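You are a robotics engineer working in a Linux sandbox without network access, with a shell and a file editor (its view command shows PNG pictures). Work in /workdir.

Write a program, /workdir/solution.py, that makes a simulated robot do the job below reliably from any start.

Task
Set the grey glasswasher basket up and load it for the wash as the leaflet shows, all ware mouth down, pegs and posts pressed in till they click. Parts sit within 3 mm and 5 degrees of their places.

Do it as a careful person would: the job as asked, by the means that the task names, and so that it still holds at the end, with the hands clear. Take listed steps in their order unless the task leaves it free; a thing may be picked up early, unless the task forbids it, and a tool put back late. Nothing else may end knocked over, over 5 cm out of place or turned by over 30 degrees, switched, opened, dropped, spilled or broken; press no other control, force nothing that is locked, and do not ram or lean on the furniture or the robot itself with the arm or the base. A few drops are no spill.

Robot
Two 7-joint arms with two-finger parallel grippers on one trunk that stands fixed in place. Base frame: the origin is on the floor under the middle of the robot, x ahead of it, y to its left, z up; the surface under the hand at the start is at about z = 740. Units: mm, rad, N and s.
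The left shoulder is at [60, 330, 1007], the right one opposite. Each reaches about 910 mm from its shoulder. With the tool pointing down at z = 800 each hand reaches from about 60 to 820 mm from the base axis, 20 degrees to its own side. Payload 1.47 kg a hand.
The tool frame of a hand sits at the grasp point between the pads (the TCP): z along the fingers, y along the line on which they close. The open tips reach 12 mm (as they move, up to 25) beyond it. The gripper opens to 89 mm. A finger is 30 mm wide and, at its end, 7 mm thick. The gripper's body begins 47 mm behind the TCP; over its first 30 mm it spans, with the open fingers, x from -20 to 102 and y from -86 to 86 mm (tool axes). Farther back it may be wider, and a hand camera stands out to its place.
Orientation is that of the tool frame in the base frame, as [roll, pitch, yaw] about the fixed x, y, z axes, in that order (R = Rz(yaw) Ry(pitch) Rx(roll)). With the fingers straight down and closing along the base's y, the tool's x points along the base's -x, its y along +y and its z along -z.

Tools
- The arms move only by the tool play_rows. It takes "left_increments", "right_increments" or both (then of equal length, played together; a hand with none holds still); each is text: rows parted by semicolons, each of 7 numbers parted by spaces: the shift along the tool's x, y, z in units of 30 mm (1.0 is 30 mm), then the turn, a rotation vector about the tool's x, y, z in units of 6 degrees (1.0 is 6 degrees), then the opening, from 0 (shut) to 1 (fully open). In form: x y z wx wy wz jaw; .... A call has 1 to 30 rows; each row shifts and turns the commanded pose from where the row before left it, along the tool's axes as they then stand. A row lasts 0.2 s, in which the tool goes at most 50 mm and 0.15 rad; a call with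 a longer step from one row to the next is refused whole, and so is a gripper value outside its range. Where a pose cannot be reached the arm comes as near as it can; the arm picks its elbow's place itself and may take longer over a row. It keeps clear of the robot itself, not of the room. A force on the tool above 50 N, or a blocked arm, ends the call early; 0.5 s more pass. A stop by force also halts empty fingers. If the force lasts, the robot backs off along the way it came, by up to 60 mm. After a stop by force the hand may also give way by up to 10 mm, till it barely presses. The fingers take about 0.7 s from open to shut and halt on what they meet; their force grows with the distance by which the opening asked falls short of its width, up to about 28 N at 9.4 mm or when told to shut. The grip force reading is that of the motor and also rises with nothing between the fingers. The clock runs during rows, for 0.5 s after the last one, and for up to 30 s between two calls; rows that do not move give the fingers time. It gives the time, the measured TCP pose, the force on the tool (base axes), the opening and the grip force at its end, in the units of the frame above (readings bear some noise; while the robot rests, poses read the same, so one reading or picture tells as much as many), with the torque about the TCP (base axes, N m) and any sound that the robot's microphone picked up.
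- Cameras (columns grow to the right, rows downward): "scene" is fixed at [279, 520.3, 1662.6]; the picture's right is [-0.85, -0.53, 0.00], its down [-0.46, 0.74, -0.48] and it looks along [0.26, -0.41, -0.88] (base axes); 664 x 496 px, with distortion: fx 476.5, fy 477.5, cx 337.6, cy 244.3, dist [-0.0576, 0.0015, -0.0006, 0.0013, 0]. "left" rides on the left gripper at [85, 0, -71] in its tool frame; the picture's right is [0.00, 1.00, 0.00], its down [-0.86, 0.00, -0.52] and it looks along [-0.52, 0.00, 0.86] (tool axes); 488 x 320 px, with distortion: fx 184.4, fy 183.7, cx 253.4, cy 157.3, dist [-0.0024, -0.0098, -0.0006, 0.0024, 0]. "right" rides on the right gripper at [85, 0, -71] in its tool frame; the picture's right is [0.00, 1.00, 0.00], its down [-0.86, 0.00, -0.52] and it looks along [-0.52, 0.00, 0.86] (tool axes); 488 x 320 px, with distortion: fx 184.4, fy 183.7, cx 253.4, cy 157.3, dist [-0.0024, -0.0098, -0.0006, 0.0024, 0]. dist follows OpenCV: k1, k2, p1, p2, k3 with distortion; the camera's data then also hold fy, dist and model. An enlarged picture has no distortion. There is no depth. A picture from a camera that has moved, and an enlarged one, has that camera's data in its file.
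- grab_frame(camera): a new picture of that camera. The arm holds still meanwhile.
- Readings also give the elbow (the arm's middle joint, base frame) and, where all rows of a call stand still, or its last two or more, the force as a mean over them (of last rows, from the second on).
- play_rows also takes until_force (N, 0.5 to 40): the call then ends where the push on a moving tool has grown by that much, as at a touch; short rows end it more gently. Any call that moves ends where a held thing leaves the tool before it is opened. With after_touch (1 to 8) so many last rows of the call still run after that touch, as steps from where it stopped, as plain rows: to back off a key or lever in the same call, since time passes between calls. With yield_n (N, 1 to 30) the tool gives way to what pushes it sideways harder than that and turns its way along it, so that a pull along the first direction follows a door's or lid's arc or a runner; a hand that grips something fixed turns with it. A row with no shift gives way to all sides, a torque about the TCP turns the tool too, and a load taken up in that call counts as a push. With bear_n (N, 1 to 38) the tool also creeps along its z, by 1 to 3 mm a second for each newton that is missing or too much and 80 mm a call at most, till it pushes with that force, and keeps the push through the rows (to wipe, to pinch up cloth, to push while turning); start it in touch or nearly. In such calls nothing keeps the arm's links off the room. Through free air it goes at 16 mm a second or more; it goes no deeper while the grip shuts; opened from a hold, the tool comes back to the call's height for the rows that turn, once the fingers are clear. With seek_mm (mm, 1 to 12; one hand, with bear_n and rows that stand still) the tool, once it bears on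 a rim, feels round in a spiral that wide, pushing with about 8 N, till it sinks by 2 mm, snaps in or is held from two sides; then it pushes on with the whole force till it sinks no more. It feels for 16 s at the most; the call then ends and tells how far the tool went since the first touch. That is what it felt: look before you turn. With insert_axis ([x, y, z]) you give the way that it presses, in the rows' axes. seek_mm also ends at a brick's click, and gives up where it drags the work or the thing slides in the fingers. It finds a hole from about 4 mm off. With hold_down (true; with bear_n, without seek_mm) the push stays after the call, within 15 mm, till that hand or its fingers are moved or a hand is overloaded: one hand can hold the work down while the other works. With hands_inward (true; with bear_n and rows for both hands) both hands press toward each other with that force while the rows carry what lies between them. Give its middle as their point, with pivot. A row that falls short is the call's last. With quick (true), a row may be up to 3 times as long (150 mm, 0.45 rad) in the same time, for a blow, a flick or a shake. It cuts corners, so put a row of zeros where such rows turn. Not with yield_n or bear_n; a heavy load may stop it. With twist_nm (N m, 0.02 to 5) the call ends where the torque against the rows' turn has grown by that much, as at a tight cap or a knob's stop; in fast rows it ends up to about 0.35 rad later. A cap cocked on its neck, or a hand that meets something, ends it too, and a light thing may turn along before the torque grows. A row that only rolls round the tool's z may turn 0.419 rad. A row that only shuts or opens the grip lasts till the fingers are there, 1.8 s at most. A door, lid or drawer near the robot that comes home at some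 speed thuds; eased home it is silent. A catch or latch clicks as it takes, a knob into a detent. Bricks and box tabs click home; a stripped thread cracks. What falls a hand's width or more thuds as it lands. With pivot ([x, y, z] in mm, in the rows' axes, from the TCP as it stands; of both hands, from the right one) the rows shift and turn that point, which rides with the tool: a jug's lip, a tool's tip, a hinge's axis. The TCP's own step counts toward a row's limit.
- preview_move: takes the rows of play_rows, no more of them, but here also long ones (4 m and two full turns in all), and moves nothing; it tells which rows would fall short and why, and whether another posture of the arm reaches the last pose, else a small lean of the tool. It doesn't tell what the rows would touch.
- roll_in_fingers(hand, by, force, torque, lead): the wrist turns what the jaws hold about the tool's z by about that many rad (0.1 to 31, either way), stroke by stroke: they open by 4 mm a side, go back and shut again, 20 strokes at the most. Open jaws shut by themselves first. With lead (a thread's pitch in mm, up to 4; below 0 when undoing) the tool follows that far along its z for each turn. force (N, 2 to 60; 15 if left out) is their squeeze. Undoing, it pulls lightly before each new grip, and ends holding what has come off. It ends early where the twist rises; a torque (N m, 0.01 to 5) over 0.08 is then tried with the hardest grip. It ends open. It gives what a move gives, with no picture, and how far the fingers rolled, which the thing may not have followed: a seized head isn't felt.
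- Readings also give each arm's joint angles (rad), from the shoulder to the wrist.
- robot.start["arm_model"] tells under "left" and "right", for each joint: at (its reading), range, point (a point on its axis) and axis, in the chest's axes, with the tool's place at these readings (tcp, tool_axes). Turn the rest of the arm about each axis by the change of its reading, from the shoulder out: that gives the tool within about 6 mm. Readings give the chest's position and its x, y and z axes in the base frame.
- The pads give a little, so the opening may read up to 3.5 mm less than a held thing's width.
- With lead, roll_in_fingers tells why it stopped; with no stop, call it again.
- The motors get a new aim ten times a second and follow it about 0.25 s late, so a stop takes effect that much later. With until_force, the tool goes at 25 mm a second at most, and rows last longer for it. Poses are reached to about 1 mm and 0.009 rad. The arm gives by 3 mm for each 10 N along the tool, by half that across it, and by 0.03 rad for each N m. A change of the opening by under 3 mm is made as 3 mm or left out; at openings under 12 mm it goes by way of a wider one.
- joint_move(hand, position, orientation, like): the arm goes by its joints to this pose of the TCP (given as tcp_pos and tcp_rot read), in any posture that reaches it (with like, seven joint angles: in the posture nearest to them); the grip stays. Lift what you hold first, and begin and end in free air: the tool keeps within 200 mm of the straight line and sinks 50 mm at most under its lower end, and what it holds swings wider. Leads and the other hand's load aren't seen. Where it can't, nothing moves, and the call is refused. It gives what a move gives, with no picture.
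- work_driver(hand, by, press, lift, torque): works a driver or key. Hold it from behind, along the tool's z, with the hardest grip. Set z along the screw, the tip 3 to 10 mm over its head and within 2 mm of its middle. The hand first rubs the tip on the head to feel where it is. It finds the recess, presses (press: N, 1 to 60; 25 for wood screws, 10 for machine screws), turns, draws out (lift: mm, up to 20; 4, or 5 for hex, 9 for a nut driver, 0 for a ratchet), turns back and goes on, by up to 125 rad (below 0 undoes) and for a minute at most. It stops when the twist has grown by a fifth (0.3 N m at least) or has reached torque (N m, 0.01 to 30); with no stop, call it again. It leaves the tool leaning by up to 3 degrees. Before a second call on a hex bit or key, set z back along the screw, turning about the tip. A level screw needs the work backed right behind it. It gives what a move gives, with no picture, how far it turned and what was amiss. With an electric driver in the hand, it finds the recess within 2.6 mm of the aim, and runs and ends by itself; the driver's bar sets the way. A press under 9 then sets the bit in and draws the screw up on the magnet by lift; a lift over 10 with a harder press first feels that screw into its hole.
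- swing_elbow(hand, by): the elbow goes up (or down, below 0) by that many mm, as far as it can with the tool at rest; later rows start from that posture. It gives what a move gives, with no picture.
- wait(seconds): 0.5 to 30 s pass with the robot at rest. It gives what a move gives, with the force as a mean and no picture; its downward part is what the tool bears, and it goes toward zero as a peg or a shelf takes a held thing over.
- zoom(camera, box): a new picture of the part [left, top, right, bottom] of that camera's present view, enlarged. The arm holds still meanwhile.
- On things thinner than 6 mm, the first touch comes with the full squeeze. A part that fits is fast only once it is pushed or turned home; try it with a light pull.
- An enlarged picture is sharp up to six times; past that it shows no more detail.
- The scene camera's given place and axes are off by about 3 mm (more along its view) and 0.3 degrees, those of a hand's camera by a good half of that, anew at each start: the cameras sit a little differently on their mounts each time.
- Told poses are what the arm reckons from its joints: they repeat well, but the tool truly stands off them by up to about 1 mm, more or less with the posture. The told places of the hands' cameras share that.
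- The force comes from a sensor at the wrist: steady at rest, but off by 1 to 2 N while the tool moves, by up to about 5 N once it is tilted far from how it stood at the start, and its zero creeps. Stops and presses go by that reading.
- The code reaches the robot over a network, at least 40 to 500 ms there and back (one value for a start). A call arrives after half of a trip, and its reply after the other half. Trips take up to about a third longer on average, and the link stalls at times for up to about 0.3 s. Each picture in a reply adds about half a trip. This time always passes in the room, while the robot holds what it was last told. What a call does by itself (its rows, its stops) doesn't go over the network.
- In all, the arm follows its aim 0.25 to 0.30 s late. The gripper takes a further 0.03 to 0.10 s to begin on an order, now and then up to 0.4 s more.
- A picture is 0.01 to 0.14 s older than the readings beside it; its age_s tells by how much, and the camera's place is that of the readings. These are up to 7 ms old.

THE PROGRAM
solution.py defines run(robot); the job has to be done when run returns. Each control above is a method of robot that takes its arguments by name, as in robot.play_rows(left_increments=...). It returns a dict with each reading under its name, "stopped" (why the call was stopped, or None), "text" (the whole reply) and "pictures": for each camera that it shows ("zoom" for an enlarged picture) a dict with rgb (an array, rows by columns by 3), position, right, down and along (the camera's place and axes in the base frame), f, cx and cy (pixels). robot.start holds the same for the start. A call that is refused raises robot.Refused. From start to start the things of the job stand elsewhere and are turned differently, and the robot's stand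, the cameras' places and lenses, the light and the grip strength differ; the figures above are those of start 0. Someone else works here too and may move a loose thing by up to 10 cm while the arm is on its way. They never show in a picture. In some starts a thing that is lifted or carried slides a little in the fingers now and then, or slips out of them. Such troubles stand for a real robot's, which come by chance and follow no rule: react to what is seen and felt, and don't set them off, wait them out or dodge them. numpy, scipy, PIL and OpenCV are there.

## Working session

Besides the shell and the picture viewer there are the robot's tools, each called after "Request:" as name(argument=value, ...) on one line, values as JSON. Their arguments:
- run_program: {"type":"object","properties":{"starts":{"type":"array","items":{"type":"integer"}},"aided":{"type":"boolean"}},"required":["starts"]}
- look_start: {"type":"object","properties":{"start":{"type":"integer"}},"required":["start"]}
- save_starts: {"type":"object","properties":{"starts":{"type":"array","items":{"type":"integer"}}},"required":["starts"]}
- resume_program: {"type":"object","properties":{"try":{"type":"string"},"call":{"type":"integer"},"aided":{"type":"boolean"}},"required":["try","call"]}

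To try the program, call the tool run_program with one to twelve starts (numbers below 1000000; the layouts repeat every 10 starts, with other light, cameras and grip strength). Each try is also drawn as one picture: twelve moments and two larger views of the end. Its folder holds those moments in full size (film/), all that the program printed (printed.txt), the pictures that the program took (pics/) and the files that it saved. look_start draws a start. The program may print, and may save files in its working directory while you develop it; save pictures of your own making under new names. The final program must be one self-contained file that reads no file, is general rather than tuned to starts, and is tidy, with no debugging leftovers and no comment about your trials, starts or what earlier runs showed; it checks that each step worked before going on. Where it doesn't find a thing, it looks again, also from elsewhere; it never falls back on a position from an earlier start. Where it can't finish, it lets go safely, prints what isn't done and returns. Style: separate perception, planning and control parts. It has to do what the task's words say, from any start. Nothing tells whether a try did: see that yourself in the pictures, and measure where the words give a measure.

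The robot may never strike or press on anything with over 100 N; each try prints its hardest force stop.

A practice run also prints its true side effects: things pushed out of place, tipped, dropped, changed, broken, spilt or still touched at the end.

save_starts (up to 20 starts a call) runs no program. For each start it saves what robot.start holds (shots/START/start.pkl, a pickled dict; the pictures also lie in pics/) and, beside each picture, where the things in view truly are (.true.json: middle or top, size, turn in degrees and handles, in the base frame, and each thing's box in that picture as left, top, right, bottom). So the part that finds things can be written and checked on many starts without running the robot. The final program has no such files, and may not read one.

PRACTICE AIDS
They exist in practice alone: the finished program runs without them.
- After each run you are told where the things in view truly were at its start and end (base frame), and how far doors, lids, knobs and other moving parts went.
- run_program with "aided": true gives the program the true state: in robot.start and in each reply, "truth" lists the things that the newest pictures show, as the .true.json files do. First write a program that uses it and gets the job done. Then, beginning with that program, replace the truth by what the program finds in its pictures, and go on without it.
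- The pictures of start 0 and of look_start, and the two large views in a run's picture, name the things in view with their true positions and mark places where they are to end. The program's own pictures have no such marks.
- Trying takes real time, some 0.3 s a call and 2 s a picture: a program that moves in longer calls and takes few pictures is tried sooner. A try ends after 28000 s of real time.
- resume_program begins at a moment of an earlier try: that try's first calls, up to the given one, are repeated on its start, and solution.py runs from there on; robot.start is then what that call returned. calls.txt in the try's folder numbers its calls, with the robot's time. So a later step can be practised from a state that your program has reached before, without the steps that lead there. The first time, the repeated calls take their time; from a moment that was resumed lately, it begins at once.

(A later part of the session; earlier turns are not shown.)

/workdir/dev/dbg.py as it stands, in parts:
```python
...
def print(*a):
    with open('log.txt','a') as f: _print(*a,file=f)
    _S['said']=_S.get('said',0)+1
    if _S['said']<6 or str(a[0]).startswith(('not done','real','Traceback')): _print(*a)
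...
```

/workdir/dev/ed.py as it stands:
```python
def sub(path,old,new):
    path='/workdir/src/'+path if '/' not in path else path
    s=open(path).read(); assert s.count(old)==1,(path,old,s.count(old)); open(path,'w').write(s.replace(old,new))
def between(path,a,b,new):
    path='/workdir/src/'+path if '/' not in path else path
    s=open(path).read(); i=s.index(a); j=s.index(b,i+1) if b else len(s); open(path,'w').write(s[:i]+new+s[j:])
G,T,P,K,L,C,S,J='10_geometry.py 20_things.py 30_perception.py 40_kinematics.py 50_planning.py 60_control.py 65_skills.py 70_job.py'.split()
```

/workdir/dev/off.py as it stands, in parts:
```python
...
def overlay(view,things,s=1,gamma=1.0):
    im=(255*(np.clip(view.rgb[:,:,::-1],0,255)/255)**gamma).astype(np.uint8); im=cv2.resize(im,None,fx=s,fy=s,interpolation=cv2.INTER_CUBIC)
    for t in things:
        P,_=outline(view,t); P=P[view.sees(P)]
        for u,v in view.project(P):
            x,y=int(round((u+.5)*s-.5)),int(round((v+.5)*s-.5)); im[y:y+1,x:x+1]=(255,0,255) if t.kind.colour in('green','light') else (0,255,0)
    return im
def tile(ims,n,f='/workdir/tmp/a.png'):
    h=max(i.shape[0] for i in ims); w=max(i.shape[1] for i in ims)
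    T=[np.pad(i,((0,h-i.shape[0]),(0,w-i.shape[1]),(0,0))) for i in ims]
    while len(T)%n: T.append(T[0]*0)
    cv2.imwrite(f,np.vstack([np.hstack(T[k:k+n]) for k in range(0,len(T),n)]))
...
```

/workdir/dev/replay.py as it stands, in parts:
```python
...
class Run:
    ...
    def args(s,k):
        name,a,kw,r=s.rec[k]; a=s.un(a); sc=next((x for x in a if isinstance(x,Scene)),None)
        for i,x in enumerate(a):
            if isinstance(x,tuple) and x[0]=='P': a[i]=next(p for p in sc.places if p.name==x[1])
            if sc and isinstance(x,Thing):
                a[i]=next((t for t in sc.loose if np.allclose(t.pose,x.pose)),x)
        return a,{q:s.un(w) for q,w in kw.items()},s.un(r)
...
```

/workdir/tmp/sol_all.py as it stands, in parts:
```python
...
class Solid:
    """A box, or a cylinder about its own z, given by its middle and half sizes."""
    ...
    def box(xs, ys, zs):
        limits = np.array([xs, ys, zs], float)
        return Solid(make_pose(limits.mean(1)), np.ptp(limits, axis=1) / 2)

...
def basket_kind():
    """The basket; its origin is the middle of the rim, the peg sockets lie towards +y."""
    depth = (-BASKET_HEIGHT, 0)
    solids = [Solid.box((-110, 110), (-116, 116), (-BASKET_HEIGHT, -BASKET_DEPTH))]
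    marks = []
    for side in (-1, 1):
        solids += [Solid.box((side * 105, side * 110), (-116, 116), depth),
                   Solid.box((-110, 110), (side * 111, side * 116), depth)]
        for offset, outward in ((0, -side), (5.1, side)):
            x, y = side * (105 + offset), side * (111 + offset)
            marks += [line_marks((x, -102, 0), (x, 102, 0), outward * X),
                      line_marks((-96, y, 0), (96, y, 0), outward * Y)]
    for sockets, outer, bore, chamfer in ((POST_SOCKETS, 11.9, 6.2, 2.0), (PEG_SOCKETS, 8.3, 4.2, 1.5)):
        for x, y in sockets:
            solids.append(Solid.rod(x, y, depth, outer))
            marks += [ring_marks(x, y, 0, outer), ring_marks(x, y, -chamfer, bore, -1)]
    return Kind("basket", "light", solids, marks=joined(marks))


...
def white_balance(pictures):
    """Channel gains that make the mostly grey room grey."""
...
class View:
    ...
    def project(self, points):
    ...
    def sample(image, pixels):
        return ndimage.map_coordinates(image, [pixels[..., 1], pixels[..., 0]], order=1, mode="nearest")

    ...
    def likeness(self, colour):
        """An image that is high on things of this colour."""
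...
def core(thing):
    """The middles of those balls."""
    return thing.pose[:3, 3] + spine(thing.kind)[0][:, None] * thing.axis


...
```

View /workdir/tmp/a.png

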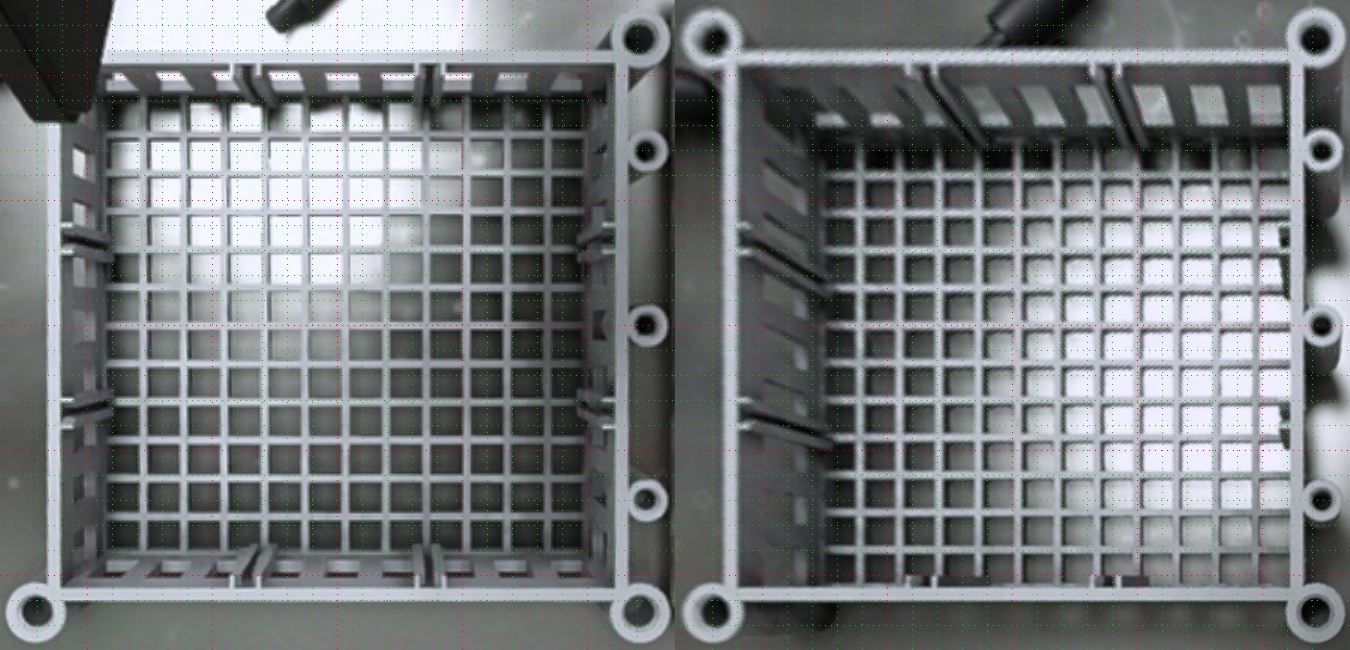

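```bash
cd /workdir/dev; python - <<'EOF'
from ed import *
sub(T,'''                   Solid.box((-110, 110), (side * 111, side * 116), depth)]
''','''                   Solid.box((-110, 110), (side * 111, side * 116), depth)]
        solids += [Solid.box((side * 99.5, side * 105), (y - 6, y + 6), depth) for y in (-37, 37)]      # the guides
        solids += [Solid.box((x - 6, x + 6), (side * 105.5, side * 111), depth) for x in (-35, 35)]
''')
EOF
cd ..; awk '/middle red beaker/{f=1} /left red beaker/{f=0} f' runs/031_start78/log.txt | grep -v "register\|  \. F\|refit\|~ play" | cut -c1-210 | head -130
```

```text
[ 1029 #521]  plan_pick r267 middle red beaker -> [inf None]  (4s)
[ 1029 #521]  plan_pick r268 middle red beaker -> [0.01 <G p[-0.   0.  74.8] z[ 0. -0. -1.] w49.8/61.8 c0.00>]  (5s)
[ 1029 #521]  > pick <red beaker [591.6 519.4 742.6] ax[0. 0. 1.] yaw0.5 s0.97> [v128 v129] <G p[-0.   0.  74.8] z[ 0. -0. -1.] w49.8/61.8 c0.00> left
[ 1040 #524]   fit r269 [v128 v129 v130] -> <red beaker [591.8 519.4 742.7] ax[0. 0. 1.] yaw0.5 s0.96>  
[ 1040 #524]   support r270 [v130] -> 0.93  
[ 1047 #528]   feel  left [ -0.    -0.01 -30.  ] 4 -> 30.00 of 30.0 f4 F=[-1.  -0.7  0.7] q=[-0.72  0.53  0.42  1.82 -0.28  0.85  0.03] (3s)
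[ 1049 #529]   take  left -> True w=48.3 F=[-1.1 -0.6  0.6] (8s)
[ 1051 #530]   feel  left [ 0.  0. 24.] 4 -> 24.30 of 24.0 f20 F=[-1.  -0.8 -0.6] q=[-0.72  0.49  0.43  1.81 -0.26  0.9   0.01] (2s)
[ 1051 #530]  plan_place r271 middle red beaker -> [0.00 <T [675.2 149.4 822.8] z[ 0.  0. -1.] x[ 1.   -0.09  0.  ]>]  
[ 1051 #530]  > seat left middle red beaker <T [675.2 149.4 822.8] z[ 0.  0. -1.] x[ 1.   -0.09  0.  ]>
[ 1060 #535]   find_in_hand r274 [v131 v132] -> <red beaker [678.  148.6 833.3] ax[0.   0.02 1.  ] yaw-15.2 s0.62>  (7s)
[ 1066 #540]   find_in_hand r277 [v133 v134] -> <red beaker [674.8 149.3 802.1] ax[ 0. -0.  1.] yaw-15.3 s0.51>  (11s)
[ 1076 #541]   feel  left [ -0.   -0.  -51.5] 5 -> 52.90 of 51.5 f5 F=[-1.1 -0.8 -0.6] q=[-0.09  0.79  0.54  1.41 -0.45  1.06  0.46] (11s)
[ 1079 #546]   fit_on_floor r280 [v135 v136] -> <red beaker [670.3 148.9 752.4] ax[ 0.05 -0.01  1.  ] yaw-0.1 s0.43>  
[ 1079 #546]   measure  middle red beaker [v135 v136] -> None ERR [-4.13 -0.88  4.76] 5.3mm 3.0deg s0.43 clicks 3 
[ 1084 #548]  > mend middle red beaker
[ 1095 #555]   fit_on_floor r284 [v137 v138 v139] -> <red beaker [669.1 148.8 747.6] ax[-0. -0.  1.] yaw-0.6 s0.70>  
[ 1095 #555]   measure  middle red beaker [v137 v138 v139] -> None ERR [-5.34 -0.92 -0.06] 5.4mm 0.0deg s0.70 clicks 3 
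[ 1095 #555]   plan_pick r285 middle red beaker -> [1.23 <G p[-12.1  -2.1  78.6] z[ 0.4   0.07 -0.91] w48.7/60.7 c0.92>]  (7s)
[ 1095 #555]   plan_pick r286 middle red beaker -> [0.01 <G p[ 0.   0.  74.8] z[-0. -0. -1.] w49.8/61.8 c0.00>]  (6s)
[ 1106 #558]   fit r287 [v137 v138 v139 v140] -> <red beaker [669.1 148.8 747.5] ax[-0. -0.  1.] yaw-0.7 s0.60>  
[ 1106 #558]   support r288 [v140] -> 0.33  
middle red beaker: the red beaker is no longer where it was
[ 1106 #558]  > look_round <red beaker [669.1 148.8 747.6] ax[-0. -0.  1.] yaw-0.6 s0.70>
[ 1117 #565]   find_round r289 red beaker [v141 v142 v143] [ 13.82 283.82] [[0. 0. 1.]] 8 -> []  
[ 1117 #565]   find_round r290 red beaker [v141 v142 v143] [ 13.82 283.82] 8 -> []  (4s)
[ 1117 #565]   support r291 [v141 v142 v143] -> 0.79  
[ 1117 #565]  > mend middle red beaker
[ 1130 #571]   fit_on_floor r295 [v144 v145 v146] -> <red beaker [669.2 148.8 747.6] ax[-0.  0.  1.] yaw1.4 s0.73>  
[ 1130 #571]   measure  middle red beaker [v144 v145 v146] -> None ERR [-5.31 -0.94 -0.04] 5.4mm 0.0deg s0.73 clicks 3 
[ 1130 #571]   plan_pick r296 middle red beaker -> [1.22 <G p[-12.1  -2.1  78.6] z[ 0.4   0.07 -0.91] w48.7/60.7 c0.92>]  (12s)
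[ 1130 #571]   plan_pick r297 middle red beaker -> [0.04 <G p[-0.   0.  74.8] z[ 0. -0. -1.] w49.8/61.8 c0.02>]  (11s)
[ 1142 #574]   fit r298 [v144 v145 v146 v147] -> <red beaker [669.2 148.8 747.5] ax[0. 0. 1.] yaw1.4 s0.61>  
[ 1142 #574]   support r299 [v147] -> 0.31  
middle red beaker: the red beaker is no longer where it was
[ 1142 #574]  > look_round <red beaker [669.2 148.8 747.6] ax[-0.  0.  1.] yaw1.4 s0.73>
[ 1154 #581]   find_round r300 red beaker [v148 v149 v150] [ 13.8 283.8] [[0. 0. 1.]] 8 -> []  
[ 1154 #581]   find_round r301 red beaker [v148 v149 v150] [ 13.8 283.8] 8 -> []  (12s)
[ 1154 #581]   support r302 [v148 v149 v150] -> 0.81  
[ 1154 #581]  > mend middle red beaker
[ 1167 #587]   fit_on_floor r306 [v151 v152 v153] -> <red beaker [669.2 148.8 747.6] ax[-0.  0.  1.] yaw0.0 s0.75>  
[ 1167 #587]   measure  middle red beaker [v151 v152 v153] -> None ERR [-5.3  -0.93 -0.05] 5.4mm 0.0deg s0.75 clicks 3 
[ 1167 #587]   plan_pick r307 middle red beaker -> [1.22 <G p[-12.1  -2.1  78.6] z[ 0.4   0.07 -0.91] w48.7/60.7 c0.92>]  (7s)
[ 1167 #587]   plan_pick r308 middle red beaker -> [0.07 <G p[ 0.   0.  74.8] z[-0. -0. -1.] w49.8/61.8 c0.04>]  (10s)
[ 1178 #590]   fit r309 [v151 v152 v153 v154] -> <red beaker [669.2 148.8 747.6] ax[-0. -0.  1.] yaw0.0 s0.65>  
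[ 1178 #590]   support r310 [v154] -> 0.40  
middle red beaker: the red beaker is no longer where it was
[ 1178 #590]  > look_round <red beaker [669.2 148.8 747.6] ax[-0.  0.  1.] yaw0.0 s0.75>
[ 1188 #597]   find_round r311 red beaker [v155 v156 v157] [ 13.8 283.8] [[0. 0. 1.]] 8 -> []  
[ 1188 #597]   find_round r312 red beaker [v155 v156 v157] [ 13.8 283.8] 8 -> []  (2s)
[ 1188 #597]   support r313 [v155 v156 v157] -> 0.69  
[ 1188 #597]  > mend middle red beaker
[ 1198 #603]   fit_on_floor r317 [v158 v159 v160] -> <red beaker [669.2 148.8 747.6] ax[-0.  0.  1.] yaw-0.4 s0.73>  
[ 1198 #603]   measure  middle red beaker [v158 v159 v160] -> None ERR [-5.32 -0.91 -0.06] 5.4mm 0.0deg s0.73 clicks 3 
[ 1198 #603]   plan_pick r318 middle red beaker -> [1.23 <G p[-12.1  -2.1  78.6] z[ 0.4   0.07 -0.91] w48.7/60.7 c0.92>]  (7s)
[ 1198 #603]   plan_pick r319 middle red beaker -> [0.16 <G p[-0.   0.  74.8] z[ 0. -0. -1.] w49.8/61.8 c0.08>]  (7s)
[ 1210 #606]   fit r320 [v158 v159 v160 v161] -> <red beaker [669.2 148.8 747.5] ax[-0.  0.  1.] yaw-0.4 s0.63>  
[ 1210 #606]   support r321 [v161] -> 0.34  
middle red beaker: the red beaker is no longer where it was
[ 1210 #606]  > look_round <red beaker [669.2 148.8 747.6] ax[-0.  0.  1.] yaw-0.4 s0.73>
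[ 1222 #613]   find_round r322 red beaker [v162 v163 v164] [ 13.83 283.83] [[0. 0. 1.]] 8 -> []  
[ 1222 #613]   find_round r323 red beaker [v162 v163 v164] [ 13.83 283.83] 8 -> [<red beaker [675.1  73.9 760.5] ax[-0.07  0.1   0.99] yaw17.5 s0.45>]  (6s)
[ 1222 #613]   support r324 [v162 v163 v164] -> 0.74  
[ 1222 #613]  > mend middle red beaker
[ 1233 #619]   fit_on_floor r328 [v165 v166 v167] -> <red beaker [669.3 148.9 747.7] ax[0. 0. 1.] yaw1.1 s0.70>  
[ 1233 #619]   measure  middle red beaker [v165 v166 v167] -> None ERR [-5.19 -0.83  0.02] 5.3mm 0.0deg s0.70 clicks 3 
[ 1233 #619]   plan_pick r329 middle red beaker -> [1.22 <G p[-12.1  -2.1  78.6] z[ 0.4   0.07 -0.91] w48.7/60.7 c0.92>]  (6s)
[ 1233 #619]   plan_pick r330 middle red beaker -> [0.21 <G p[ 0.   0.  74.8] z[-0. -0. -1.] w49.8/61.8 c0.12>]  (8s)
[ 1245 #622]   fit r331 [v165 v166 v167 v168] -> <red beaker [669.3 148.9 747.8] ax[0. 0. 1.] yaw1.2 s0.60>  
[ 1245 #622]   support r332 [v168] -> 0.26  
middle red beaker: the red beaker is no longer where it was
[ 1245 #622]  > look_round <red beaker [669.3 148.9 747.7] ax[0. 0. 1.] yaw1.1 s0.70>
[ 1259 #629]   find_round r333 red beaker [v169 v170 v171] [ 13.9 283.9] [[0. 0. 1.]] 8 -> []  
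[ 1259 #629]   find_round r334 red beaker [v169 v170 v171] [ 13.9 283.9] 8 -> []  (2s)
[ 1259 #629]   support r335 [v169 v170 v171] -> 0.65  
[ 1259 #629]  > mend middle red beaker
[ 1270 #635]   fit_on_floor r339 [v172 v173 v174] -> <red beaker [669.3 148.9 747.6] ax[0. 0. 1.] yaw1.2 s0.77>  
[ 1270 #635]   measure  middle red beaker [v172 v173 v174] -> None ERR [-5.2  -0.84 -0.02] 5.3mm 0.0deg s0.77 clicks 3 
[ 1270 #635]   plan_pick r340 middle red beaker -> [1.22 <G p[-12.1  -2.1  78.6] z[ 0.4   0.07 -0.91] w48.7/60.7 c0.92>]  (5s)
[ 1270 #635]   plan_pick r341 middle red beaker -> [0.37 <G p[ 0.  -0.  74.8] z[-0.  0. -1.] w49.8/61.8 c0.18>]  (12s)
[ 1284 #638]   fit r342 [v172 v173 v174 v175] -> <red beaker [669.3 148.9 747.7] ax[0. 0. 1.] yaw1.2 s0.71>  
[ 1284 #638]   support r343 [v175] -> 0.50  
[ 1291 #641]   feel  left [ -0.01  -0.   -30.  ] 4 -> 30.10 of 30.0 f4 F=[-0.7 -0.9  0.4] q=[-0.23  0.87  0.75  1.42 -0.62  1.1  -1.1 ] (2s)
[ 1292 #642]   take  left -> True w=48.3 F=[-0.5 -0.8  0.4] (7s)
middle red beaker: the red beaker has slipped from the fingers
[ 1296 #643]  > mend middle red beaker
[ 1306 #650]   fit_on_floor r347 [v176 v177 v178] -> <red beaker [677.1 147.9 747.6] ax[0. 0. 1.] yaw0.2 s0.82>  
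[ 1306 #650]   measure  middle red beaker [v176 v177 v178] -> None ERR [ 2.59 -1.87 -0.01] 3.2mm 0.0deg s0.82 clicks 3 
[ 1306 #650]   plan_pick r348 middle red beaker -> [1.23 <G p[-7.9 -9.4 78.6] z[ 0.26  0.31 -0.91] w48.7/60.7 c0.92>]  (4s)
[ 1306 #650]   plan_pick r349 middle red beaker -> [0.30 <G p[ 4.1  4.9 73.9] z[-0.13 -0.16 -0.98] w49.8/61.8 c0.16>]  (4s)
[ 1316 #653]   fit r350 [v176 v177 v178 v179] -> <red beaker [677.1 147.8 747.6] ax[0. 0. 1.] yaw0.2 s0.73>  
[ 1316 #653]   support r351 [v179] -> 0.39  
middle red beaker: the red beaker is no longer where it was
[ 1316 #653]  > look_round <red beaker [677.1 147.9 747.6] ax[0. 0. 1.] yaw0.2 s0.82>
[ 1328 #660]   find_round r352 red beaker [v180 v181 v182] [ 12.87 282.87] [[0. 0. 1.]] 8 -> []  
[ 1328 #660]   find_round r353 red beaker [v180 v181 v182] [ 12.87 282.87] 8 -> []  (3s)
[ 1328 #660]   support r354 [v180 v181 v182] -> 0.85  
[ 1328 #660]  > mend middle red beaker
[ 1340 #666]   fit_on_floor r358 [v183 v184 v185] -> <red beaker [676.8 148.  747.7] ax[-0. -0.  1.] yaw-0.6 s0.65>  
[ 1340 #666]   measure  middle red beaker [v183 v184 v185] -> None ERR [ 2.32 -1.76  0.07] 2.9mm 0.0deg s0.65 clicks 3 
[ 1340 #666]   plan_pick r359 middle red beaker -> [1.26 <G p[-7.9 -9.4 78.6] z[ 0.26  0.31 -0.91] w48.7/60.7 c0.92>]  (7s)
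[ 1340 #666]   plan_pick r360 middle red beaker -> [0.32 <G p[ 2.2 -6.  73.9] z[-0.07  0.2  -0.98] w49.8/61.8 c0.16>]  (8s)
[ 1357 #669]   fit r361 [v183 v184 v185 v186] -> <red beaker [676.9 148.1 747.9] ax[-0. -0.  1.] yaw-0.6 s0.59>  
[ 1357 #669]   support r362 [v186] -> 0.32  
middle red beaker: the red beaker is no longer where it was
[ 1357 #669]  > look_round <red beaker [676.8 148.  747.7] ax[-0. -0.  1.] yaw-0.6 s0.65>
[ 1371 #676]   find_round r363 red beaker [v187 v188 v189] [ 12.98 282.98] [[0. 0. 1.]] 8 -> []  
[ 1371 #676]   find_round r364 red beaker [v187 v188 v189] [ 12.98 282.98] 8 -> []  (8s)
[ 1371 #676]   support r365 [v187 v188 v189] -> 0.63  
[ 1371 #676]  > mend middle red beaker
[ 1388 #682]   fit_on_floor r369 [v190 v191 v192] -> <red beaker [677.  147.9 747.6] ax[-0.  0.  1.] yaw0.0 s0.90>  
[ 1388 #682]   measure  middle red beaker [v190 v191 v192] -> None ERR [ 2.53 -1.89 -0.04] 3.2mm 0.0deg s0.90 clicks 3 
[ 1388 #682]   plan_pick r370 middle red beaker -> [1.23 <G p[-7.9 -9.4 78.6] z[ 0.26  0.31 -0.91] w48.7/60.7 c0.92>]  (5s)
[ 1388 #682]   plan_pick r371 middle red beaker -> [0.37 <G p[-0.   0.  74.8] z[ 0. -0. -1.] w49.8/61.8 c0.18>]  (6s)
[ 1407 #685]   fit r372 [v190 v191 v192 v193] -> <red beaker [677.  147.8 747.5] ax[-0.  0.  1.] yaw0.0 s0.75>  
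[ 1407 #685]   support r373 [v193] -> 0.33  
middle red beaker: the red beaker is no longer where it was
[ 1407 #685]  > look_round <red beaker [677.  147.9 747.6] ax[-0.  0.  1.] yaw0.0 s0.90>
[ 1418 #692]   find_round r374 red beaker [v194 v195 v196] [ 12.86 282.86] [[0. 0. 1.]] 8 -> []  
[ 1418 #692]   find_round r375 red beaker [v194 v195 v196] [ 12.86 282.86] 8 -> []  (4s)
[ 1418 #692]   support r376 [v194 v195 v196] -> 0.74  
[ 1418 #692]  > mend middle red beaker
[ 1435 #698]   fit_on_floor r380 [v197 v198 v199] -> <red beaker [677.  147.7 747.6] ax[0. 0. 1.] yaw0.5 s0.91>  
[ 1435 #698]   measure  middle red beaker [v197 v198 v199] -> None ERR [ 2.54 -1.99 -0.07] 3.2mm 0.0deg s0.91 clicks 3 
[ 1435 #698]   plan_pick r381 middle red beaker -> [1.24 <G p[-7.9 -9.4 78.6] z[ 0.26  0.31 -0.91] w48.7/60.7 c0.92>]  (7s)
[ 1435 #698]   plan_pick r382 middle red beaker -> [0.42 <G p[ 0.  -0.  74.8] z[-0.  0. -1.] w49.8/61.8 c0.22>]  (17s)
[ 1449 #701]   fit r383 [v197 v198 v199 v200] -> <red beaker [677.1 147.8 747.5] ax[0. 0. 1.] yaw0.5 s0.72>  
[ 1449 #701]   support r384 [v200] -> 0.15  
middle red beaker: the red beaker is no longer where it was
[ 1449 #701]  > look_round <red beaker [677.  147.7 747.6] ax[0. 0. 1.] yaw0.5 s0.91>
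```

```bash
cd /workdir; sed -n 1,347p src/30_perception.py
```

```text
# =============================================================================
# Perception
# =============================================================================

HUES = {"red": (357, 13), "orange": (24, 13), "yellow": (50, 16), "green": (135, 45), "blue": (222, 25)}


def white_balance(pictures):
    """Channel gains that make the mostly grey room grey."""
    pixels = np.vstack([picture["rgb"][::3, ::3].reshape(-1, 3) for picture in pictures]).astype(float)
    pixels = pixels[(pixels.min(1) > 35) & (pixels.max(1) < 225)]
    if not len(pixels):
        return np.ones(3)
    return 1 / np.median(pixels / pixels.mean(1, keepdims=True), axis=0)


def square(pixels):
    """A filter's window of about this width."""
    return np.ones((int(np.clip(pixels, 3, 400)) | 1,) * 2, np.uint8)


class View:
    """A picture, the camera that took it, and the parts of the robot that were in its way."""

    def __init__(self, picture, gains=np.ones(3), mount_error=np.zeros(3), blockers=()):
        self.rgb = (picture["rgb"] * gains).astype(np.float32)
        self.axes = unit([picture[key] for key in ("right", "down", "along")])
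        self.eye = np.asarray(picture["position"], float) + mount_error @ self.axes
        self.focal = np.array([picture["f"], picture.get("fy", picture["f"])])
        self.centre = np.array([picture["cx"], picture["cy"]])
        self.lens = picture.get("dist")
        self.size = np.array(self.rgb.shape[1::-1])
        self.blockers = list(blockers)
        self._images = {}

    def depth(self, points):
        return (points - self.eye) @ self.axes[2]

    def pixel_size(self, points):
        """Millimetres to a pixel at these points."""
        return np.maximum(self.depth(points), 1.0) / self.focal[0]

    def project(self, points):
        local = (points - self.eye) @ self.axes.T
        flat = np.clip(local[..., :2] / np.maximum(local[..., 2:], 1.0), -2, 2)
        if self.lens is not None:
            k1, k2, p1, p2, k3 = self.lens
            x, y = flat[..., 0], flat[..., 1]
            r2 = np.minimum(x * x + y * y, 3.0)
            gain = 1 + r2 * (k1 + r2 * (k2 + r2 * k3))
            flat = np.stack([x * gain + 2 * p1 * x * y + p2 * (r2 + 2 * x * x),
                             y * gain + p1 * (r2 + 2 * y * y) + 2 * p2 * x * y], -1)
        return flat * self.focal + self.centre

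    def sees(self, points, blockers=(), margin=0.0):
        """Which points lie in the picture and are not hidden by the robot or the given solids."""
        pixels = self.project(points)
        inside = (pixels > 2) & (pixels < self.size - 3)
        seen = (self.depth(points) > 20) & inside[..., 0] & inside[..., 1]
        if seen.any():
            points = points[seen]
            screens = near_line(self.blockers + list(blockers), self.eye, *bounding_ball(points))
            if screens:
                seen[seen] = ~np.any([solid.hides(self.eye, points, margin) for solid in screens], 0)
        return seen

    @staticmethod
    def sample(image, pixels):
        return ndimage.map_coordinates(image, [pixels[..., 1], pixels[..., 0]], order=1, mode="nearest")

    def _cached(self, key, make):
        if key not in self._images:
            self._images[key] = make()
        return self._images[key]

    @cached_property
    def smooth(self):
        return cv2.GaussianBlur(self.rgb, (0, 0), 0.8)

    @cached_property
    def channels(self):
        return cv2.split(self.smooth)

    @cached_property
    def light(self):
        return np.log(self.smooth.mean(2) + 12)

    def likeness(self, colour):
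        """An image that is high on things of this colour."""
        def make():
            if colour in ("light", "dark"):
                return self.light if colour == "light" else -self.light
            hue = cv2.cvtColor(self.smooth, cv2.COLOR_RGB2HSV)[..., 0]
            middle, width = HUES[colour]
            off = np.abs((hue - middle + 180) % 360 - 180) / width
            return self.saturation * np.clip((1.25 - off) * 2, 0, 1)
        return self._cached(("likeness", colour), make)

    @cached_property
    def saturation(self):
        top = self.smooth.max(2)
        return (top - self.smooth.min(2)) / (top + 10)

    def blobs(self, kind, pixel_size):
        """An image that is high on patches that have about the colour and the width of a round kind."""
        width = 2 * kind.radius / pixel_size

        def make():
            image = self.likeness(kind.colour).astype(np.float32)
            if kind.glint:
                image = cv2.morphologyEx(image, cv2.MORPH_CLOSE, square(kind.glint / pixel_size))
            if kind.colour == "dark":
                image = np.maximum(image, np.percentile(image, 30)) - np.maximum(self.saturation - 0.3, 0) * 2
                image = cv2.GaussianBlur(image, (0, 0), width / 4)
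            else:
                image = cv2.morphologyEx(image, cv2.MORPH_OPEN, square(0.45 * width))
            return cv2.morphologyEx(image, cv2.MORPH_TOPHAT, square(2.4 * width))
        return self._cached(("blobs", kind, round(width)), make)

    def mask(self, colour, pixel_size):
        """The pixels of this colour; dark means darker than what lies round a post."""
        def make():
            if colour != "dark":
                return self.likeness(colour) > 0.3
            grey = np.minimum(self.light, np.percentile(self.light, 70))
            around = cv2.morphologyEx(grey, cv2.MORPH_CLOSE, square(50 / pixel_size))
            dark = (around - self.light > 0.3) & (self.saturation < 0.45)
            glints, count = ndimage.label(~dark)
            widths = ndimage.maximum(ndimage.distance_transform_edt(~dark), glints, np.arange(count + 1))
            return dark | (2 * widths * pixel_size < 9)[glints]
        return self._cached(("mask", colour), make)

    def inset(self, kind, points):
        """How many millimetres inside the area of the kind's colour each point appears; negative outside."""
        sizes = self.pixel_size(points)

        def make():
            mask = self.mask(kind.colour, np.median(sizes)).astype(np.uint8)
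            mask = cv2.morphologyEx(mask, cv2.MORPH_CLOSE, square(kind.glint / np.median(sizes)))
            return (cv2.distanceTransform(mask, cv2.DIST_L2, 5) - cv2.distanceTransform(1 - mask, cv2.DIST_L2, 5)
                    - (mask - np.float32(0.5)))
        return self.sample(self._cached(("inset", kind), make), self.project(points)) * sizes

    def from_above(self, image, xs, ys, z):
        """The image laid flat on a level plane, and where the plane is in sight."""
        points = lattice(xs, ys, [z]).reshape(len(xs), len(ys), 3)
        return self.sample(image, self.project(points)), self.sees(points)


# --- Fitting a shape to the edges in pictures --------------------------------

def outline(view, thing):
    """Points on the thing's visible edges, with their outward normals in the picture."""
    if thing.kind.marks is not None:
        points = carry(thing.pose, thing.kind.marks[0])
        outward = thing.kind.marks[1] @ thing.pose[:3, :3].T
        pixels = view.project(points)
        along = view.project(points + 0.1 * np.cross(thing.axis, outward)) - pixels
        normals = unit(along[:, ::-1] * (1, -1))
        return points, normals * np.sign(((view.project(points + 0.1 * outward) - pixels) * normals).sum(1))[:, None]
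    hulls = []
    for piece in thing.kind.pieces:
        corners = carry(thing.pose, piece)
        pixels = view.project(corners)
        order = cv2.convexHull(pixels.astype(np.float32), returnPoints=False)[:, 0]
        hulls.append((corners[order], pixels[order]))
    all_points, all_normals = [], []
    for corners, pixels in hulls:
        ways = np.roll(corners, -1, 0) - corners
        sides = np.roll(pixels, -1, 0) - pixels
        lengths = np.linalg.norm(sides, axis=1) * view.pixel_size(corners)
        spacing = np.clip(lengths.sum() / 150, 1.0, 2.0)
        ends = np.cumsum(lengths)
        places = np.arange(spacing / 2, ends[-1], spacing)
        side = np.searchsorted(ends, places)
        points = corners[side] + ways[side] * (1 - (ends[side] - places) / lengths[side])[:, None]
        normals = unit(sides[side, ::-1] * (1, -1))
        normals *= np.sign(((pixels[side] - pixels.mean(0)) * normals).sum(1))[:, None]
        probes = view.project(points) + normals * (0.7 / view.pixel_size(points))[:, None]
        keep = np.ones(len(points), bool)
        for _, other in hulls:
            if other is not pixels:
                keep &= ~inside_hull(other, probes)
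        all_points.append(points[keep])
        all_normals.append(normals[keep])
    return np.vstack(all_points), np.vstack(all_normals)


def inside_hull(hull, pixels):
    sides = np.roll(hull, -1, 0) - hull
    ways = pixels[:, None] - hull
    turns = sides[:, 0] * ways[..., 1] - sides[:, 1] * ways[..., 0]
    return (turns >= 0).all(1) | (turns <= 0).all(1)


def find_edges(view, thing, reach, blockers):
    """Look across the outline for the true edges.

    Returns the outline points in sight, their normals, how far outside of each
    the edge lies (mm), and how clear it is (0 to 1).
    """
    points, normals = outline(view, thing)
    seen = view.sees(points, blockers, 0.3)
    points, normals = points[seen], normals[seen]
    if not len(points):
        return points, normals, np.zeros(0), np.zeros(0)
    sizes = view.pixel_size(points)
    span = max(reach / np.median(sizes), 2.0)
    stride = max(0.5, span / 24)
    lag = max(1, round(1.0 / stride))
    steps = np.arange(-np.ceil(span / stride) - lag, np.ceil(span / stride) + lag + 1) * stride
    pixels = view.project(points)[:, None] + normals[:, None] * steps[:, None]

    def drop(image):
        profile = view.sample(image, pixels)
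        return profile[:, :-2 * lag] - profile[:, 2 * lag:]

    colour = thing.kind.colour
    slope = drop(view.likeness(colour))
    if colour in HUES:
        slope = slope + 0.4 * np.abs(drop(view.light)) * (slope > 0.01)
    else:
        slope = np.maximum(slope, -0.4 * slope)
    steps = steps[lag:-lag]
    each = np.arange(len(points))
    best = (slope * (1 - 0.4 * (steps / steps[-1]) ** 2)).argmax(1)
    clear = np.clip((slope[each, best] - 0.02) / 0.06, 0, 1) * (best > 0) * (best < len(steps) - 1)
    # Blur leaves an edge in place only in the plain colour values, so these give its exact place.
    change = np.stack([drop(channel) for channel in view.channels], -1)
    change = (change * unit(change[each, best])[:, None]).sum(-1)
    best = (change * (np.abs(steps - steps[best, None]) <= max(1.6, stride))).argmax(1)
    weights = np.maximum(change - 0.6 * change[each, best, None], 0)
    weights *= np.abs(steps - steps[best, None]) <= max(1.6, stride)
    return points, normals, (weights * steps).sum(1) / np.maximum(weights.sum(1), 1e-9) * sizes, clear


GLIMPSED = 0.4      # the share of its outline that shows a thing to be where it is expected
LIKELY = 0.55       # the share that will do for toppled ware, which lies among other things
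SURE = 0.65         # the share that has to be found for a thing to count as seen
PLAIN = 0.8         # the same for a peg, which has look-alikes
CLEARLY = 0.1       # the gain in that share that tells one fit from another
LOOSE = (20, 20, 20, 0.5, 0.5, 0.5)
LEVEL = (20, 20, 20, 1e-4, 1e-4, 0.5)
UPRIGHT = (20, 20, 2, 1e-4, 1e-4, 0.5)


def fit(thing, views, freedom=LOOSE, frame=np.eye(3), reaches=(4, 3, 2, 1.2, 0.8), blockers=()):
    """Move a thing till its outline lies on the edges in all views.

    `freedom` tells how far it may be off in shift and turn along the axes of
    `frame`. The score of the result is the share of its outline found.
    """
    pivot, pose = thing.middle, thing.pose
    stiffness, gone = np.diag(1 / np.square(freedom)), np.zeros(6)
    for reach in reaches:
        rows, targets, weights, scales = [], [], [], []
        for view in views:
            points, normals, offsets, clear = find_edges(view, Thing(thing.kind, pose), reach, blockers)
            if not len(points):
                continue
            pixels, sizes = view.project(points), view.pixel_size(points)
            slopes = np.column_stack([((view.project(points + 0.1 * axis) - pixels) * normals).sum(1)
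                                      for axis in np.eye(3)]) * (10 * sizes[:, None])
            rows.append(np.hstack([slopes @ frame, np.cross(points - pivot, slopes) @ frame]))
            targets.append(offsets)
            weights.append(clear * min(1.0, 120 / len(points)) / (0.6 + 4 * sizes ** 2))
            scales.append(np.maximum(reach / 3, 0.7 * sizes))
        if not rows:
            return Thing(thing.kind, pose, 0.0)
        rows, targets, weights, scales = map(np.concatenate, (rows, targets, weights, scales))
        step = np.zeros(6)
        for widen in (3, 1.5, 1, 1):
            robust = weights / (1 + ((rows @ step - targets) / (widen * scales)) ** 2) ** 2
            step = np.linalg.solve(rows.T * robust @ rows + stiffness, rows.T * robust @ targets - stiffness @ gone)
        spin = turn(frame @ step[3:])
        pose = make_pose(pivot + frame @ step[:3] + spin @ (pose[:3, 3] - pivot), spin @ pose[:3, :3])
        pivot, gone = pivot + frame @ step[:3], gone + step
    result = Thing(thing.kind, pose)
    result.score = support(result, views, blockers)
    return result


def steady_fit(thing, views, tight, loose, frame=np.eye(3), reaches=(4, 3, 2, 1.2, 0.8), blockers=()):
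    """Fit with the tight freedom, and with the loose one only where that is clearly better."""
    steady = slide_to_ends(fit(thing, views, tight, frame, reaches, blockers), views, blockers)
    if steady.score > 1 - CLEARLY:
        return steady
    free = fit(thing, views, loose, frame, reaches, blockers)
    return free if free.score > steady.score + CLEARLY else steady


def fit_on_floor(thing, views, reaches, blockers):
    """Fit ware that should stand flat; it may be held up by something, but it can't have sunk in."""
    flat, raised = (fit(thing, views, freedom, reaches=reaches, blockers=blockers)
                    for freedom in ((5, 5, 0.3, 0.001, 0.001, 0.1), (5, 5, 5, 0.05, 0.05, 0.1)))
    return raised if raised.score > flat.score + CLEARLY and raised.pose[2, 3] > thing.pose[2, 3] + 3 else flat


def slide_to_ends(thing, views, blockers=()):
    """The long edges of a divider fit anywhere along its length; find where its ends do too."""
    if thing.kind not in DIVIDERS or thing.score > 0.95:
        return thing
    best = best_of(fit(Thing(thing.kind, thing.pose @ make_pose(X * slide)), views, (8, 1, 1, 0.005, 0.005, 0.005),
                       thing.pose[:3, :3], (6, 4, 3, 2, 1.2, 0.8), blockers) for slide in (-9, 9, -18, 18))
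    return best if best.score > thing.score + 0.03 else thing


def best_of(things):
    return max(things, key=lambda thing: thing.score, default=None)


def proven(thing):
    toppled = thing.kind in WARE and not thing.upright
    return thing.score > (PLAIN if thing.kind in PEGS else LIKELY if toppled else SURE)


def support(thing, views, blockers=()):
    """The share of the outline in sight that has a clear edge close by."""
    found, total = 0.0, 0
    for view in views:
        points, _, offsets, clear = find_edges(view, thing, 2.5, blockers)
        found += (clear * (np.abs(offsets) < 0.8 + 0.6 * view.pixel_size(points))).sum()
        total += len(points)
    return found / max(total, 25)


SHIFT_ONLY = (10, 10, 10, 1e-5, 1e-5, 1e-5)


def measure_mount(view, tool):
    """How far the camera stands off its told place, in its own axes, judged by the open fingers."""
    told = OPEN_FINGERS.at(tool)
    view.blockers = []
    seen = fit(told, [view], SHIFT_ONLY, reaches=(4, 3, 2, 1.2, 0.8, 0.6))
    return view.axes @ (told.pose - seen.pose)[:3, 3] if seen.score > 0.75 else None


def register(view, landmark, blockers):
    """Shift the view so that it agrees with the landmark; tells whether the landmark is there."""
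    seen = fit(landmark, [view], (2, 2, 0.7, 1e-5, 1e-5, 1e-5), view.axes.T, (3, 2, 1.2, 0.8), blockers)
    shift = (landmark.pose - seen.pose)[:3, 3]
    if seen.score < 0.55 or np.linalg.norm(shift) > 3.5:
        return False
    view.eye = view.eye + shift
    return True
```

```bash
cd /workdir/dev; cat > e13.py <<'EOF'
from replay import *
r=Run('031_start78'); ims=[]
for k,i in ((277,0),(277,1),(383,3)):
    a,kw,res=r.args(k); vs=next(x for x in a if isinstance(x,list) and x and isinstance(x[0],View)); v=vs[i]
    ims.append(overlay(v,[res])); ims.append(cv2.cvtColor((np.clip(v.likeness('red'),0,1)*255).astype(np.uint8),cv2.COLOR_GRAY2BGR))
    hsv=cv2.cvtColor(v.smooth,cv2.COLOR_RGB2HSV); P=v.project(core(res)); h=v.sample((hsv[...,0]+180)%360-180,P); print(h.round(0),v.sample(v.saturation,P))
print([white_balance([r.start['pictures'][s]]) for s in('left','right')])
tile(ims,2)
EOF
PYTHONPATH=.:$PYTHONPATH python e13.py
```

```text
[5. 4. 3. 3. 2. 3. 5.] [0.66 0.63 0.6  0.49 0.48 0.51 0.6 ]
[  0.   3.   2.  -2. -26.  -0. -10.] [0.82 0.62 0.5  0.08 0.08 0.08 0.08]
[4. 0. 1. 2. 2. 2. 2.] [0.88 0.85 0.86 0.79 0.71 0.69 0.67]
[array([0.91, 0.98, 1.14]), array([0.95, 0.98, 1.09])]
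```

View /workdir/tmp/a.png

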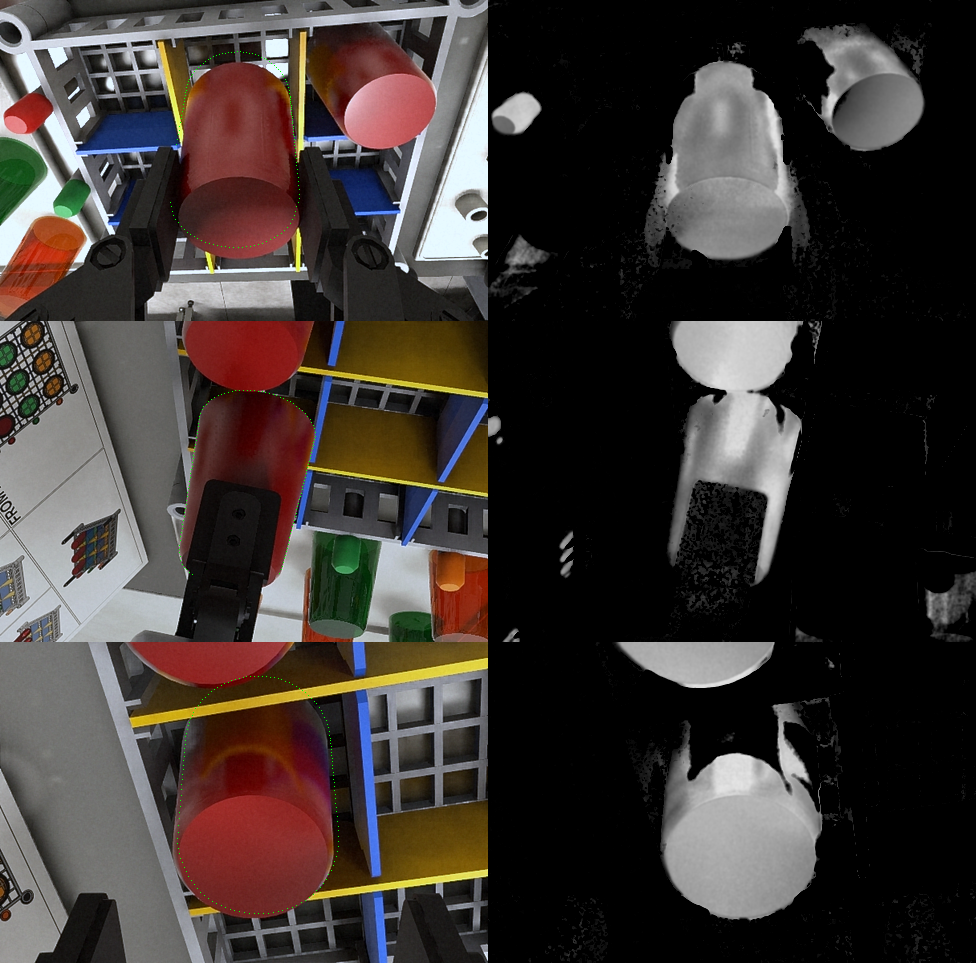

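```bash
cd /workdir/dev; grep "measure_mount" ../runs/031_start78/log.txt | cut -c1-100; grep -n "register.*False" ../runs/031_start78/log.txt | cut -c1-60 | awk '{printf "%s%s ", $2,$3}' | cut -c1-900; echo; for s in 70 71 72 73 74 75 76 77 78 79; do echo -n "$s: $(grep -c 'register.*False' ../runs/031_start$s/log.txt)/$(grep -c 'register' ../runs/031_start$s/log.txt)  "; done; echo; grep "measure " ../runs/031_start78/log.txt | cut -c1-150
```

```text
[   11 #4]   measure_mount r0 -> [-0.92 -0.28 -3.31]  
[   16 #7]    measure_mount r3 -> [ 0.09 -0.06 -0.02]  
[   18 #10]    measure_mount r4 -> [ 0.01 -0.28 -0.5 ]  
[   21 #13]   measure_mount r7 -> [-0.08  0.13 -0.14]  
[   24 #16]   measure_mount r8 -> [-0.15  0.    0.34]  
[   39 #26]   measure_mount r21 -> [ 1.58 -1.07  0.64]  
[   42 #29]   measure_mount r22 -> [0.44 0.34 0.44]  
[   45 #32]   measure_mount r23 -> [-0.66 -0.06  0.14]  
[   48 #35]   measure_mount r24 -> [-0.02  0.3  -0.43]  
[   93 #42]   measure_mount r49 -> [ 0.98 -0.92 -0.  ]  
1680#827] 1682#830] 1686#835] 1820#898] 1829#903] 1894#934] 2112#1044] 2115#1049] 2352#1155] 2372#1172] 2486#1213] 2490#1218] 2496#1227] 2516#1240] 2520#1245] 2521#1248] 

70: 0/136  71: 0/138  72: 0/132  73: 3/138  74: 3/154  75: 6/161  76: 0/132  77: 2/130  78: 16/215  79: 1/129  
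[  161 #81]   measure  far long divider [v33 v34] -> None ERR [ 0.92  0.18 -0.19] 1.0mm 0.3deg s0.94 clicks 0 
[  237 #116]   measure  near long divider [v40 v41] -> None ERR [0.14 0.89 0.49] 1.1mm 0.2deg s0.96 clicks 0 
[  398 #222]   measure  left cross divider [v61 v62] -> None ERR [ 1.4   0.4  -0.02] 1.3mm 0.3deg s0.95 clicks 0 
[  461 #264]   measure  right cross divider [v70 v71] -> None ERR [-0.28 -0.56 -0.21] 0.7mm 0.4deg s0.88 clicks 0 
[  624 #345]   measure  red peg [v88 v89] -> None ERR [-0.24  0.15  0.15] 0.2mm 0.6deg s0.86 clicks 1 
[  740 #401]   measure  green peg [v101 v102] -> None ERR [-0.23 -0.1   0.39] 0.5mm 0.4deg s0.88 clicks 2 
[  862 #456]   measure  orange peg [v114 v115] -> None ERR [-0.22  0.    0.24] 0.3mm 1.9deg s0.99 clicks 3 
[ 1016 #514]   measure  right red beaker [v126 v127] -> None ERR [-0.04 -0.28 -0.02] 0.3mm 0.0deg s0.76 clicks 3 
[ 1079 #546]   measure  middle red beaker [v135 v136] -> None ERR [-4.13 -0.88  4.76] 5.3mm 3.0deg s0.43 clicks 3 
[ 1095 #555]   measure  middle red beaker [v137 v138 v139] -> None ERR [-5.34 -0.92 -0.06] 5.4mm 0.0deg s0.70 clicks 3 
[ 1130 #571]   measure  middle red beaker [v144 v145 v146] -> None ERR [-5.31 -0.94 -0.04] 5.4mm 0.0deg s0.73 clicks 3 
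[ 1167 #587]   measure  middle red beaker [v151 v152 v153] -> None ERR [-5.3  -0.93 -0.05] 5.4mm 0.0deg s0.75 clicks 3 
[ 1198 #603]   measure  middle red beaker [v158 v159 v160] -> None ERR [-5.32 -0.91 -0.06] 5.4mm 0.0deg s0.73 clicks 3 
[ 1233 #619]   measure  middle red beaker [v165 v166 v167] -> None ERR [-5.19 -0.83  0.02] 5.3mm 0.0deg s0.70 clicks 3 
[ 1270 #635]   measure  middle red beaker [v172 v173 v174] -> None ERR [-5.2  -0.84 -0.02] 5.3mm 0.0deg s0.77 clicks 3 
[ 1306 #650]   measure  middle red beaker [v176 v177 v178] -> None ERR [ 2.59 -1.87 -0.01] 3.2mm 0.0deg s0.82 clicks 3 
[ 1340 #666]   measure  middle red beaker [v183 v184 v185] -> None ERR [ 2.32 -1.76  0.07] 2.9mm 0.0deg s0.65 clicks 3 
[ 1388 #682]   measure  middle red beaker [v190 v191 v192] -> None ERR [ 2.53 -1.89 -0.04] 3.2mm 0.0deg s0.90 clicks 3 
[ 1435 #698]   measure  middle red beaker [v197 v198 v199] -> None ERR [ 2.54 -1.99 -0.07] 3.2mm 0.0deg s0.91 clicks 3 
[ 1476 #714]   measure  middle red beaker [v204 v205 v206] -> None ERR [ 2.52 -1.91  0.01] 3.2mm 0.0deg s0.80 clicks 3 
[ 1639 #806]   measure  middle red beaker [v236 v237] -> None ERR [-0.52  0.55 -0.07] 0.8mm 0.0deg s0.84 clicks 3 
[ 1699 #843]   measure  left red beaker [v247 v248] -> None ERR [-0.56  0.57  0.01] 0.8mm 0.0deg s0.50 clicks 3 
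[ 1765 #877]   measure  right green glass [v256 v257] -> None ERR [0.29 0.51 0.04] 0.6mm 0.0deg s0.79 clicks 3 
[ 1844 #910]   measure  middle green glass [v265 v266] -> None ERR [-0.81 -0.82 -0.09] 1.2mm 0.0deg s0.69 clicks 3 
[ 1914 #952]   measure  left green glass [v278 v279] -> None ERR [ 0.33 -0.81 -0.1 ] 0.9mm 0.0deg s0.64 clicks 3 
[ 1995 #985]   measure  right amber glass [v287 v288] -> None ERR [ 0.45 -0.52  0.11] 0.7mm 0.0deg s0.90 clicks 3 
[ 2061 #1019]   measure  middle amber glass [v296 v297] -> None ERR [ 0.13 -0.55 -0.11] 0.6mm 0.0deg s0.79 clicks 3 
[ 2132 #1057]   measure  left amber glass [v307 v308] -> None ERR [-0.28 -0.78 -0.05] 0.8mm 0.0deg s0.73 clicks 3 
[ 2144 #1064]   measure  right red beaker [v309 v310] -> None ERR [ 0.66 -0.53  0.05] 0.9mm 0.0deg s0.74 clicks 3 
[ 2144 #1064]   measure  middle red beaker [v309 v310] -> None ERR [ 0.13 -0.32  0.08] 0.4mm 0.0deg s0.75 clicks 3 
[ 2144 #1064]   measure  left red beaker [v309 v310] -> None ERR [-0.31  0.48 -0.03] 0.6mm 0.0deg s0.75 clicks 3 
[ 2144 #1064]   measure  right green glass [v309 v310] -> None ERR [-0.72  0.55  0.03] 0.9mm 0.0deg s0.58 clicks 3 
[ 2144 #1064]   measure  middle green glass [v309 v310] -> None ERR [-0.65 -1.79 -0.05] 1.9mm 0.0deg s0.66 clicks 3 
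[ 2144 #1064]   measure  left green glass [v309 v310] -> None ERR [-0.18 -1.18 -0.01] 1.2mm 0.0deg s0.66 clicks 3 
[ 2144 #1064]   measure  right amber glass [v309 v310] -> None ERR [-0.53 -1.16 -0.  ] 1.3mm 0.0deg s0.58 clicks 3 
[ 2144 #1064]   measure  middle amber glass [v309 v310] -> None ERR [ 0.51 -0.54  0.03] 0.7mm 0.0deg s0.69 clicks 3 
[ 2144 #1064]   measure  left amber glass [v309 v310] -> None ERR [-1.22 -1.47 -0.04] 1.9mm 0.0deg s0.63 clicks 3 
[ 2244 #1114]   measure  far left post [v322 v323] -> None ERR [ 0.28  0.14 -1.47] 1.5mm 0.2deg s0.93 clicks 4 
[ 2372 #1172]   measure  far right post [v337 v338] -> None ERR [ 2.7  -2.04 -4.  ] 5.1mm 0.4deg s0.84 clicks 5 
[ 2533 #1257]   measure  near left post [v360 v361] -> None ERR [-0.04 -0.07 -0.15] 0.2mm 0.4deg s1.00 clicks 6 
[ 2635 #1309]   measure  near right post [v373 v374] -> None ERR [ 0.12  0.05 -0.64] 0.7mm 0.4deg s0.97 clicks 7 
[ 2647 #1316]   measure  right red beaker [v375 v376] -> None ERR [ 0.73 -0.09  0.02] 0.7mm 0.0deg s0.74 clicks 7 
[ 2647 #1316]   measure  middle red beaker [v375 v376] -> None ERR [ 0.12 -0.12  0.03] 0.2mm 0.0deg s0.78 clicks 7 
[ 2647 #1316]   measure  left red beaker [v375 v376] -> None ERR [-0.54  0.9  -0.02] 1.0mm 0.0deg s0.75 clicks 7 
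[ 2647 #1316]   measure  right green glass [v375 v376] -> None ERR [-0.35  0.82  0.01] 0.9mm 0.0deg s0.56 clicks 7 
[ 2647 #1316]   measure  middle green glass [v375 v376] -> None ERR [-0.61 -1.5  -0.04] 1.6mm 0.0deg s0.75 clicks 7 
[ 2647 #1316]   measure  left green glass [v375 v376] -> None ERR [-0.32 -1.11 -0.03] 1.2mm 0.0deg s0.67 clicks 7 
[ 2647 #1316]   measure  right amber glass [v375 v376] -> None ERR [-0.05 -1.46 -0.04] 1.5mm 0.0deg s0.60 clicks 7 
[ 2647 #1316]   measure  middle amber glass [v375 v376] -> None ERR [ 0.88 -0.54  0.05] 1.0mm 0.0deg s0.72 clicks 7 
[ 2647 #1316]   measure  left amber glass [v375 v376] -> None ERR [-1.26 -1.71 -0.03] 2.1mm 0.0deg s0.64 clicks 7 
```

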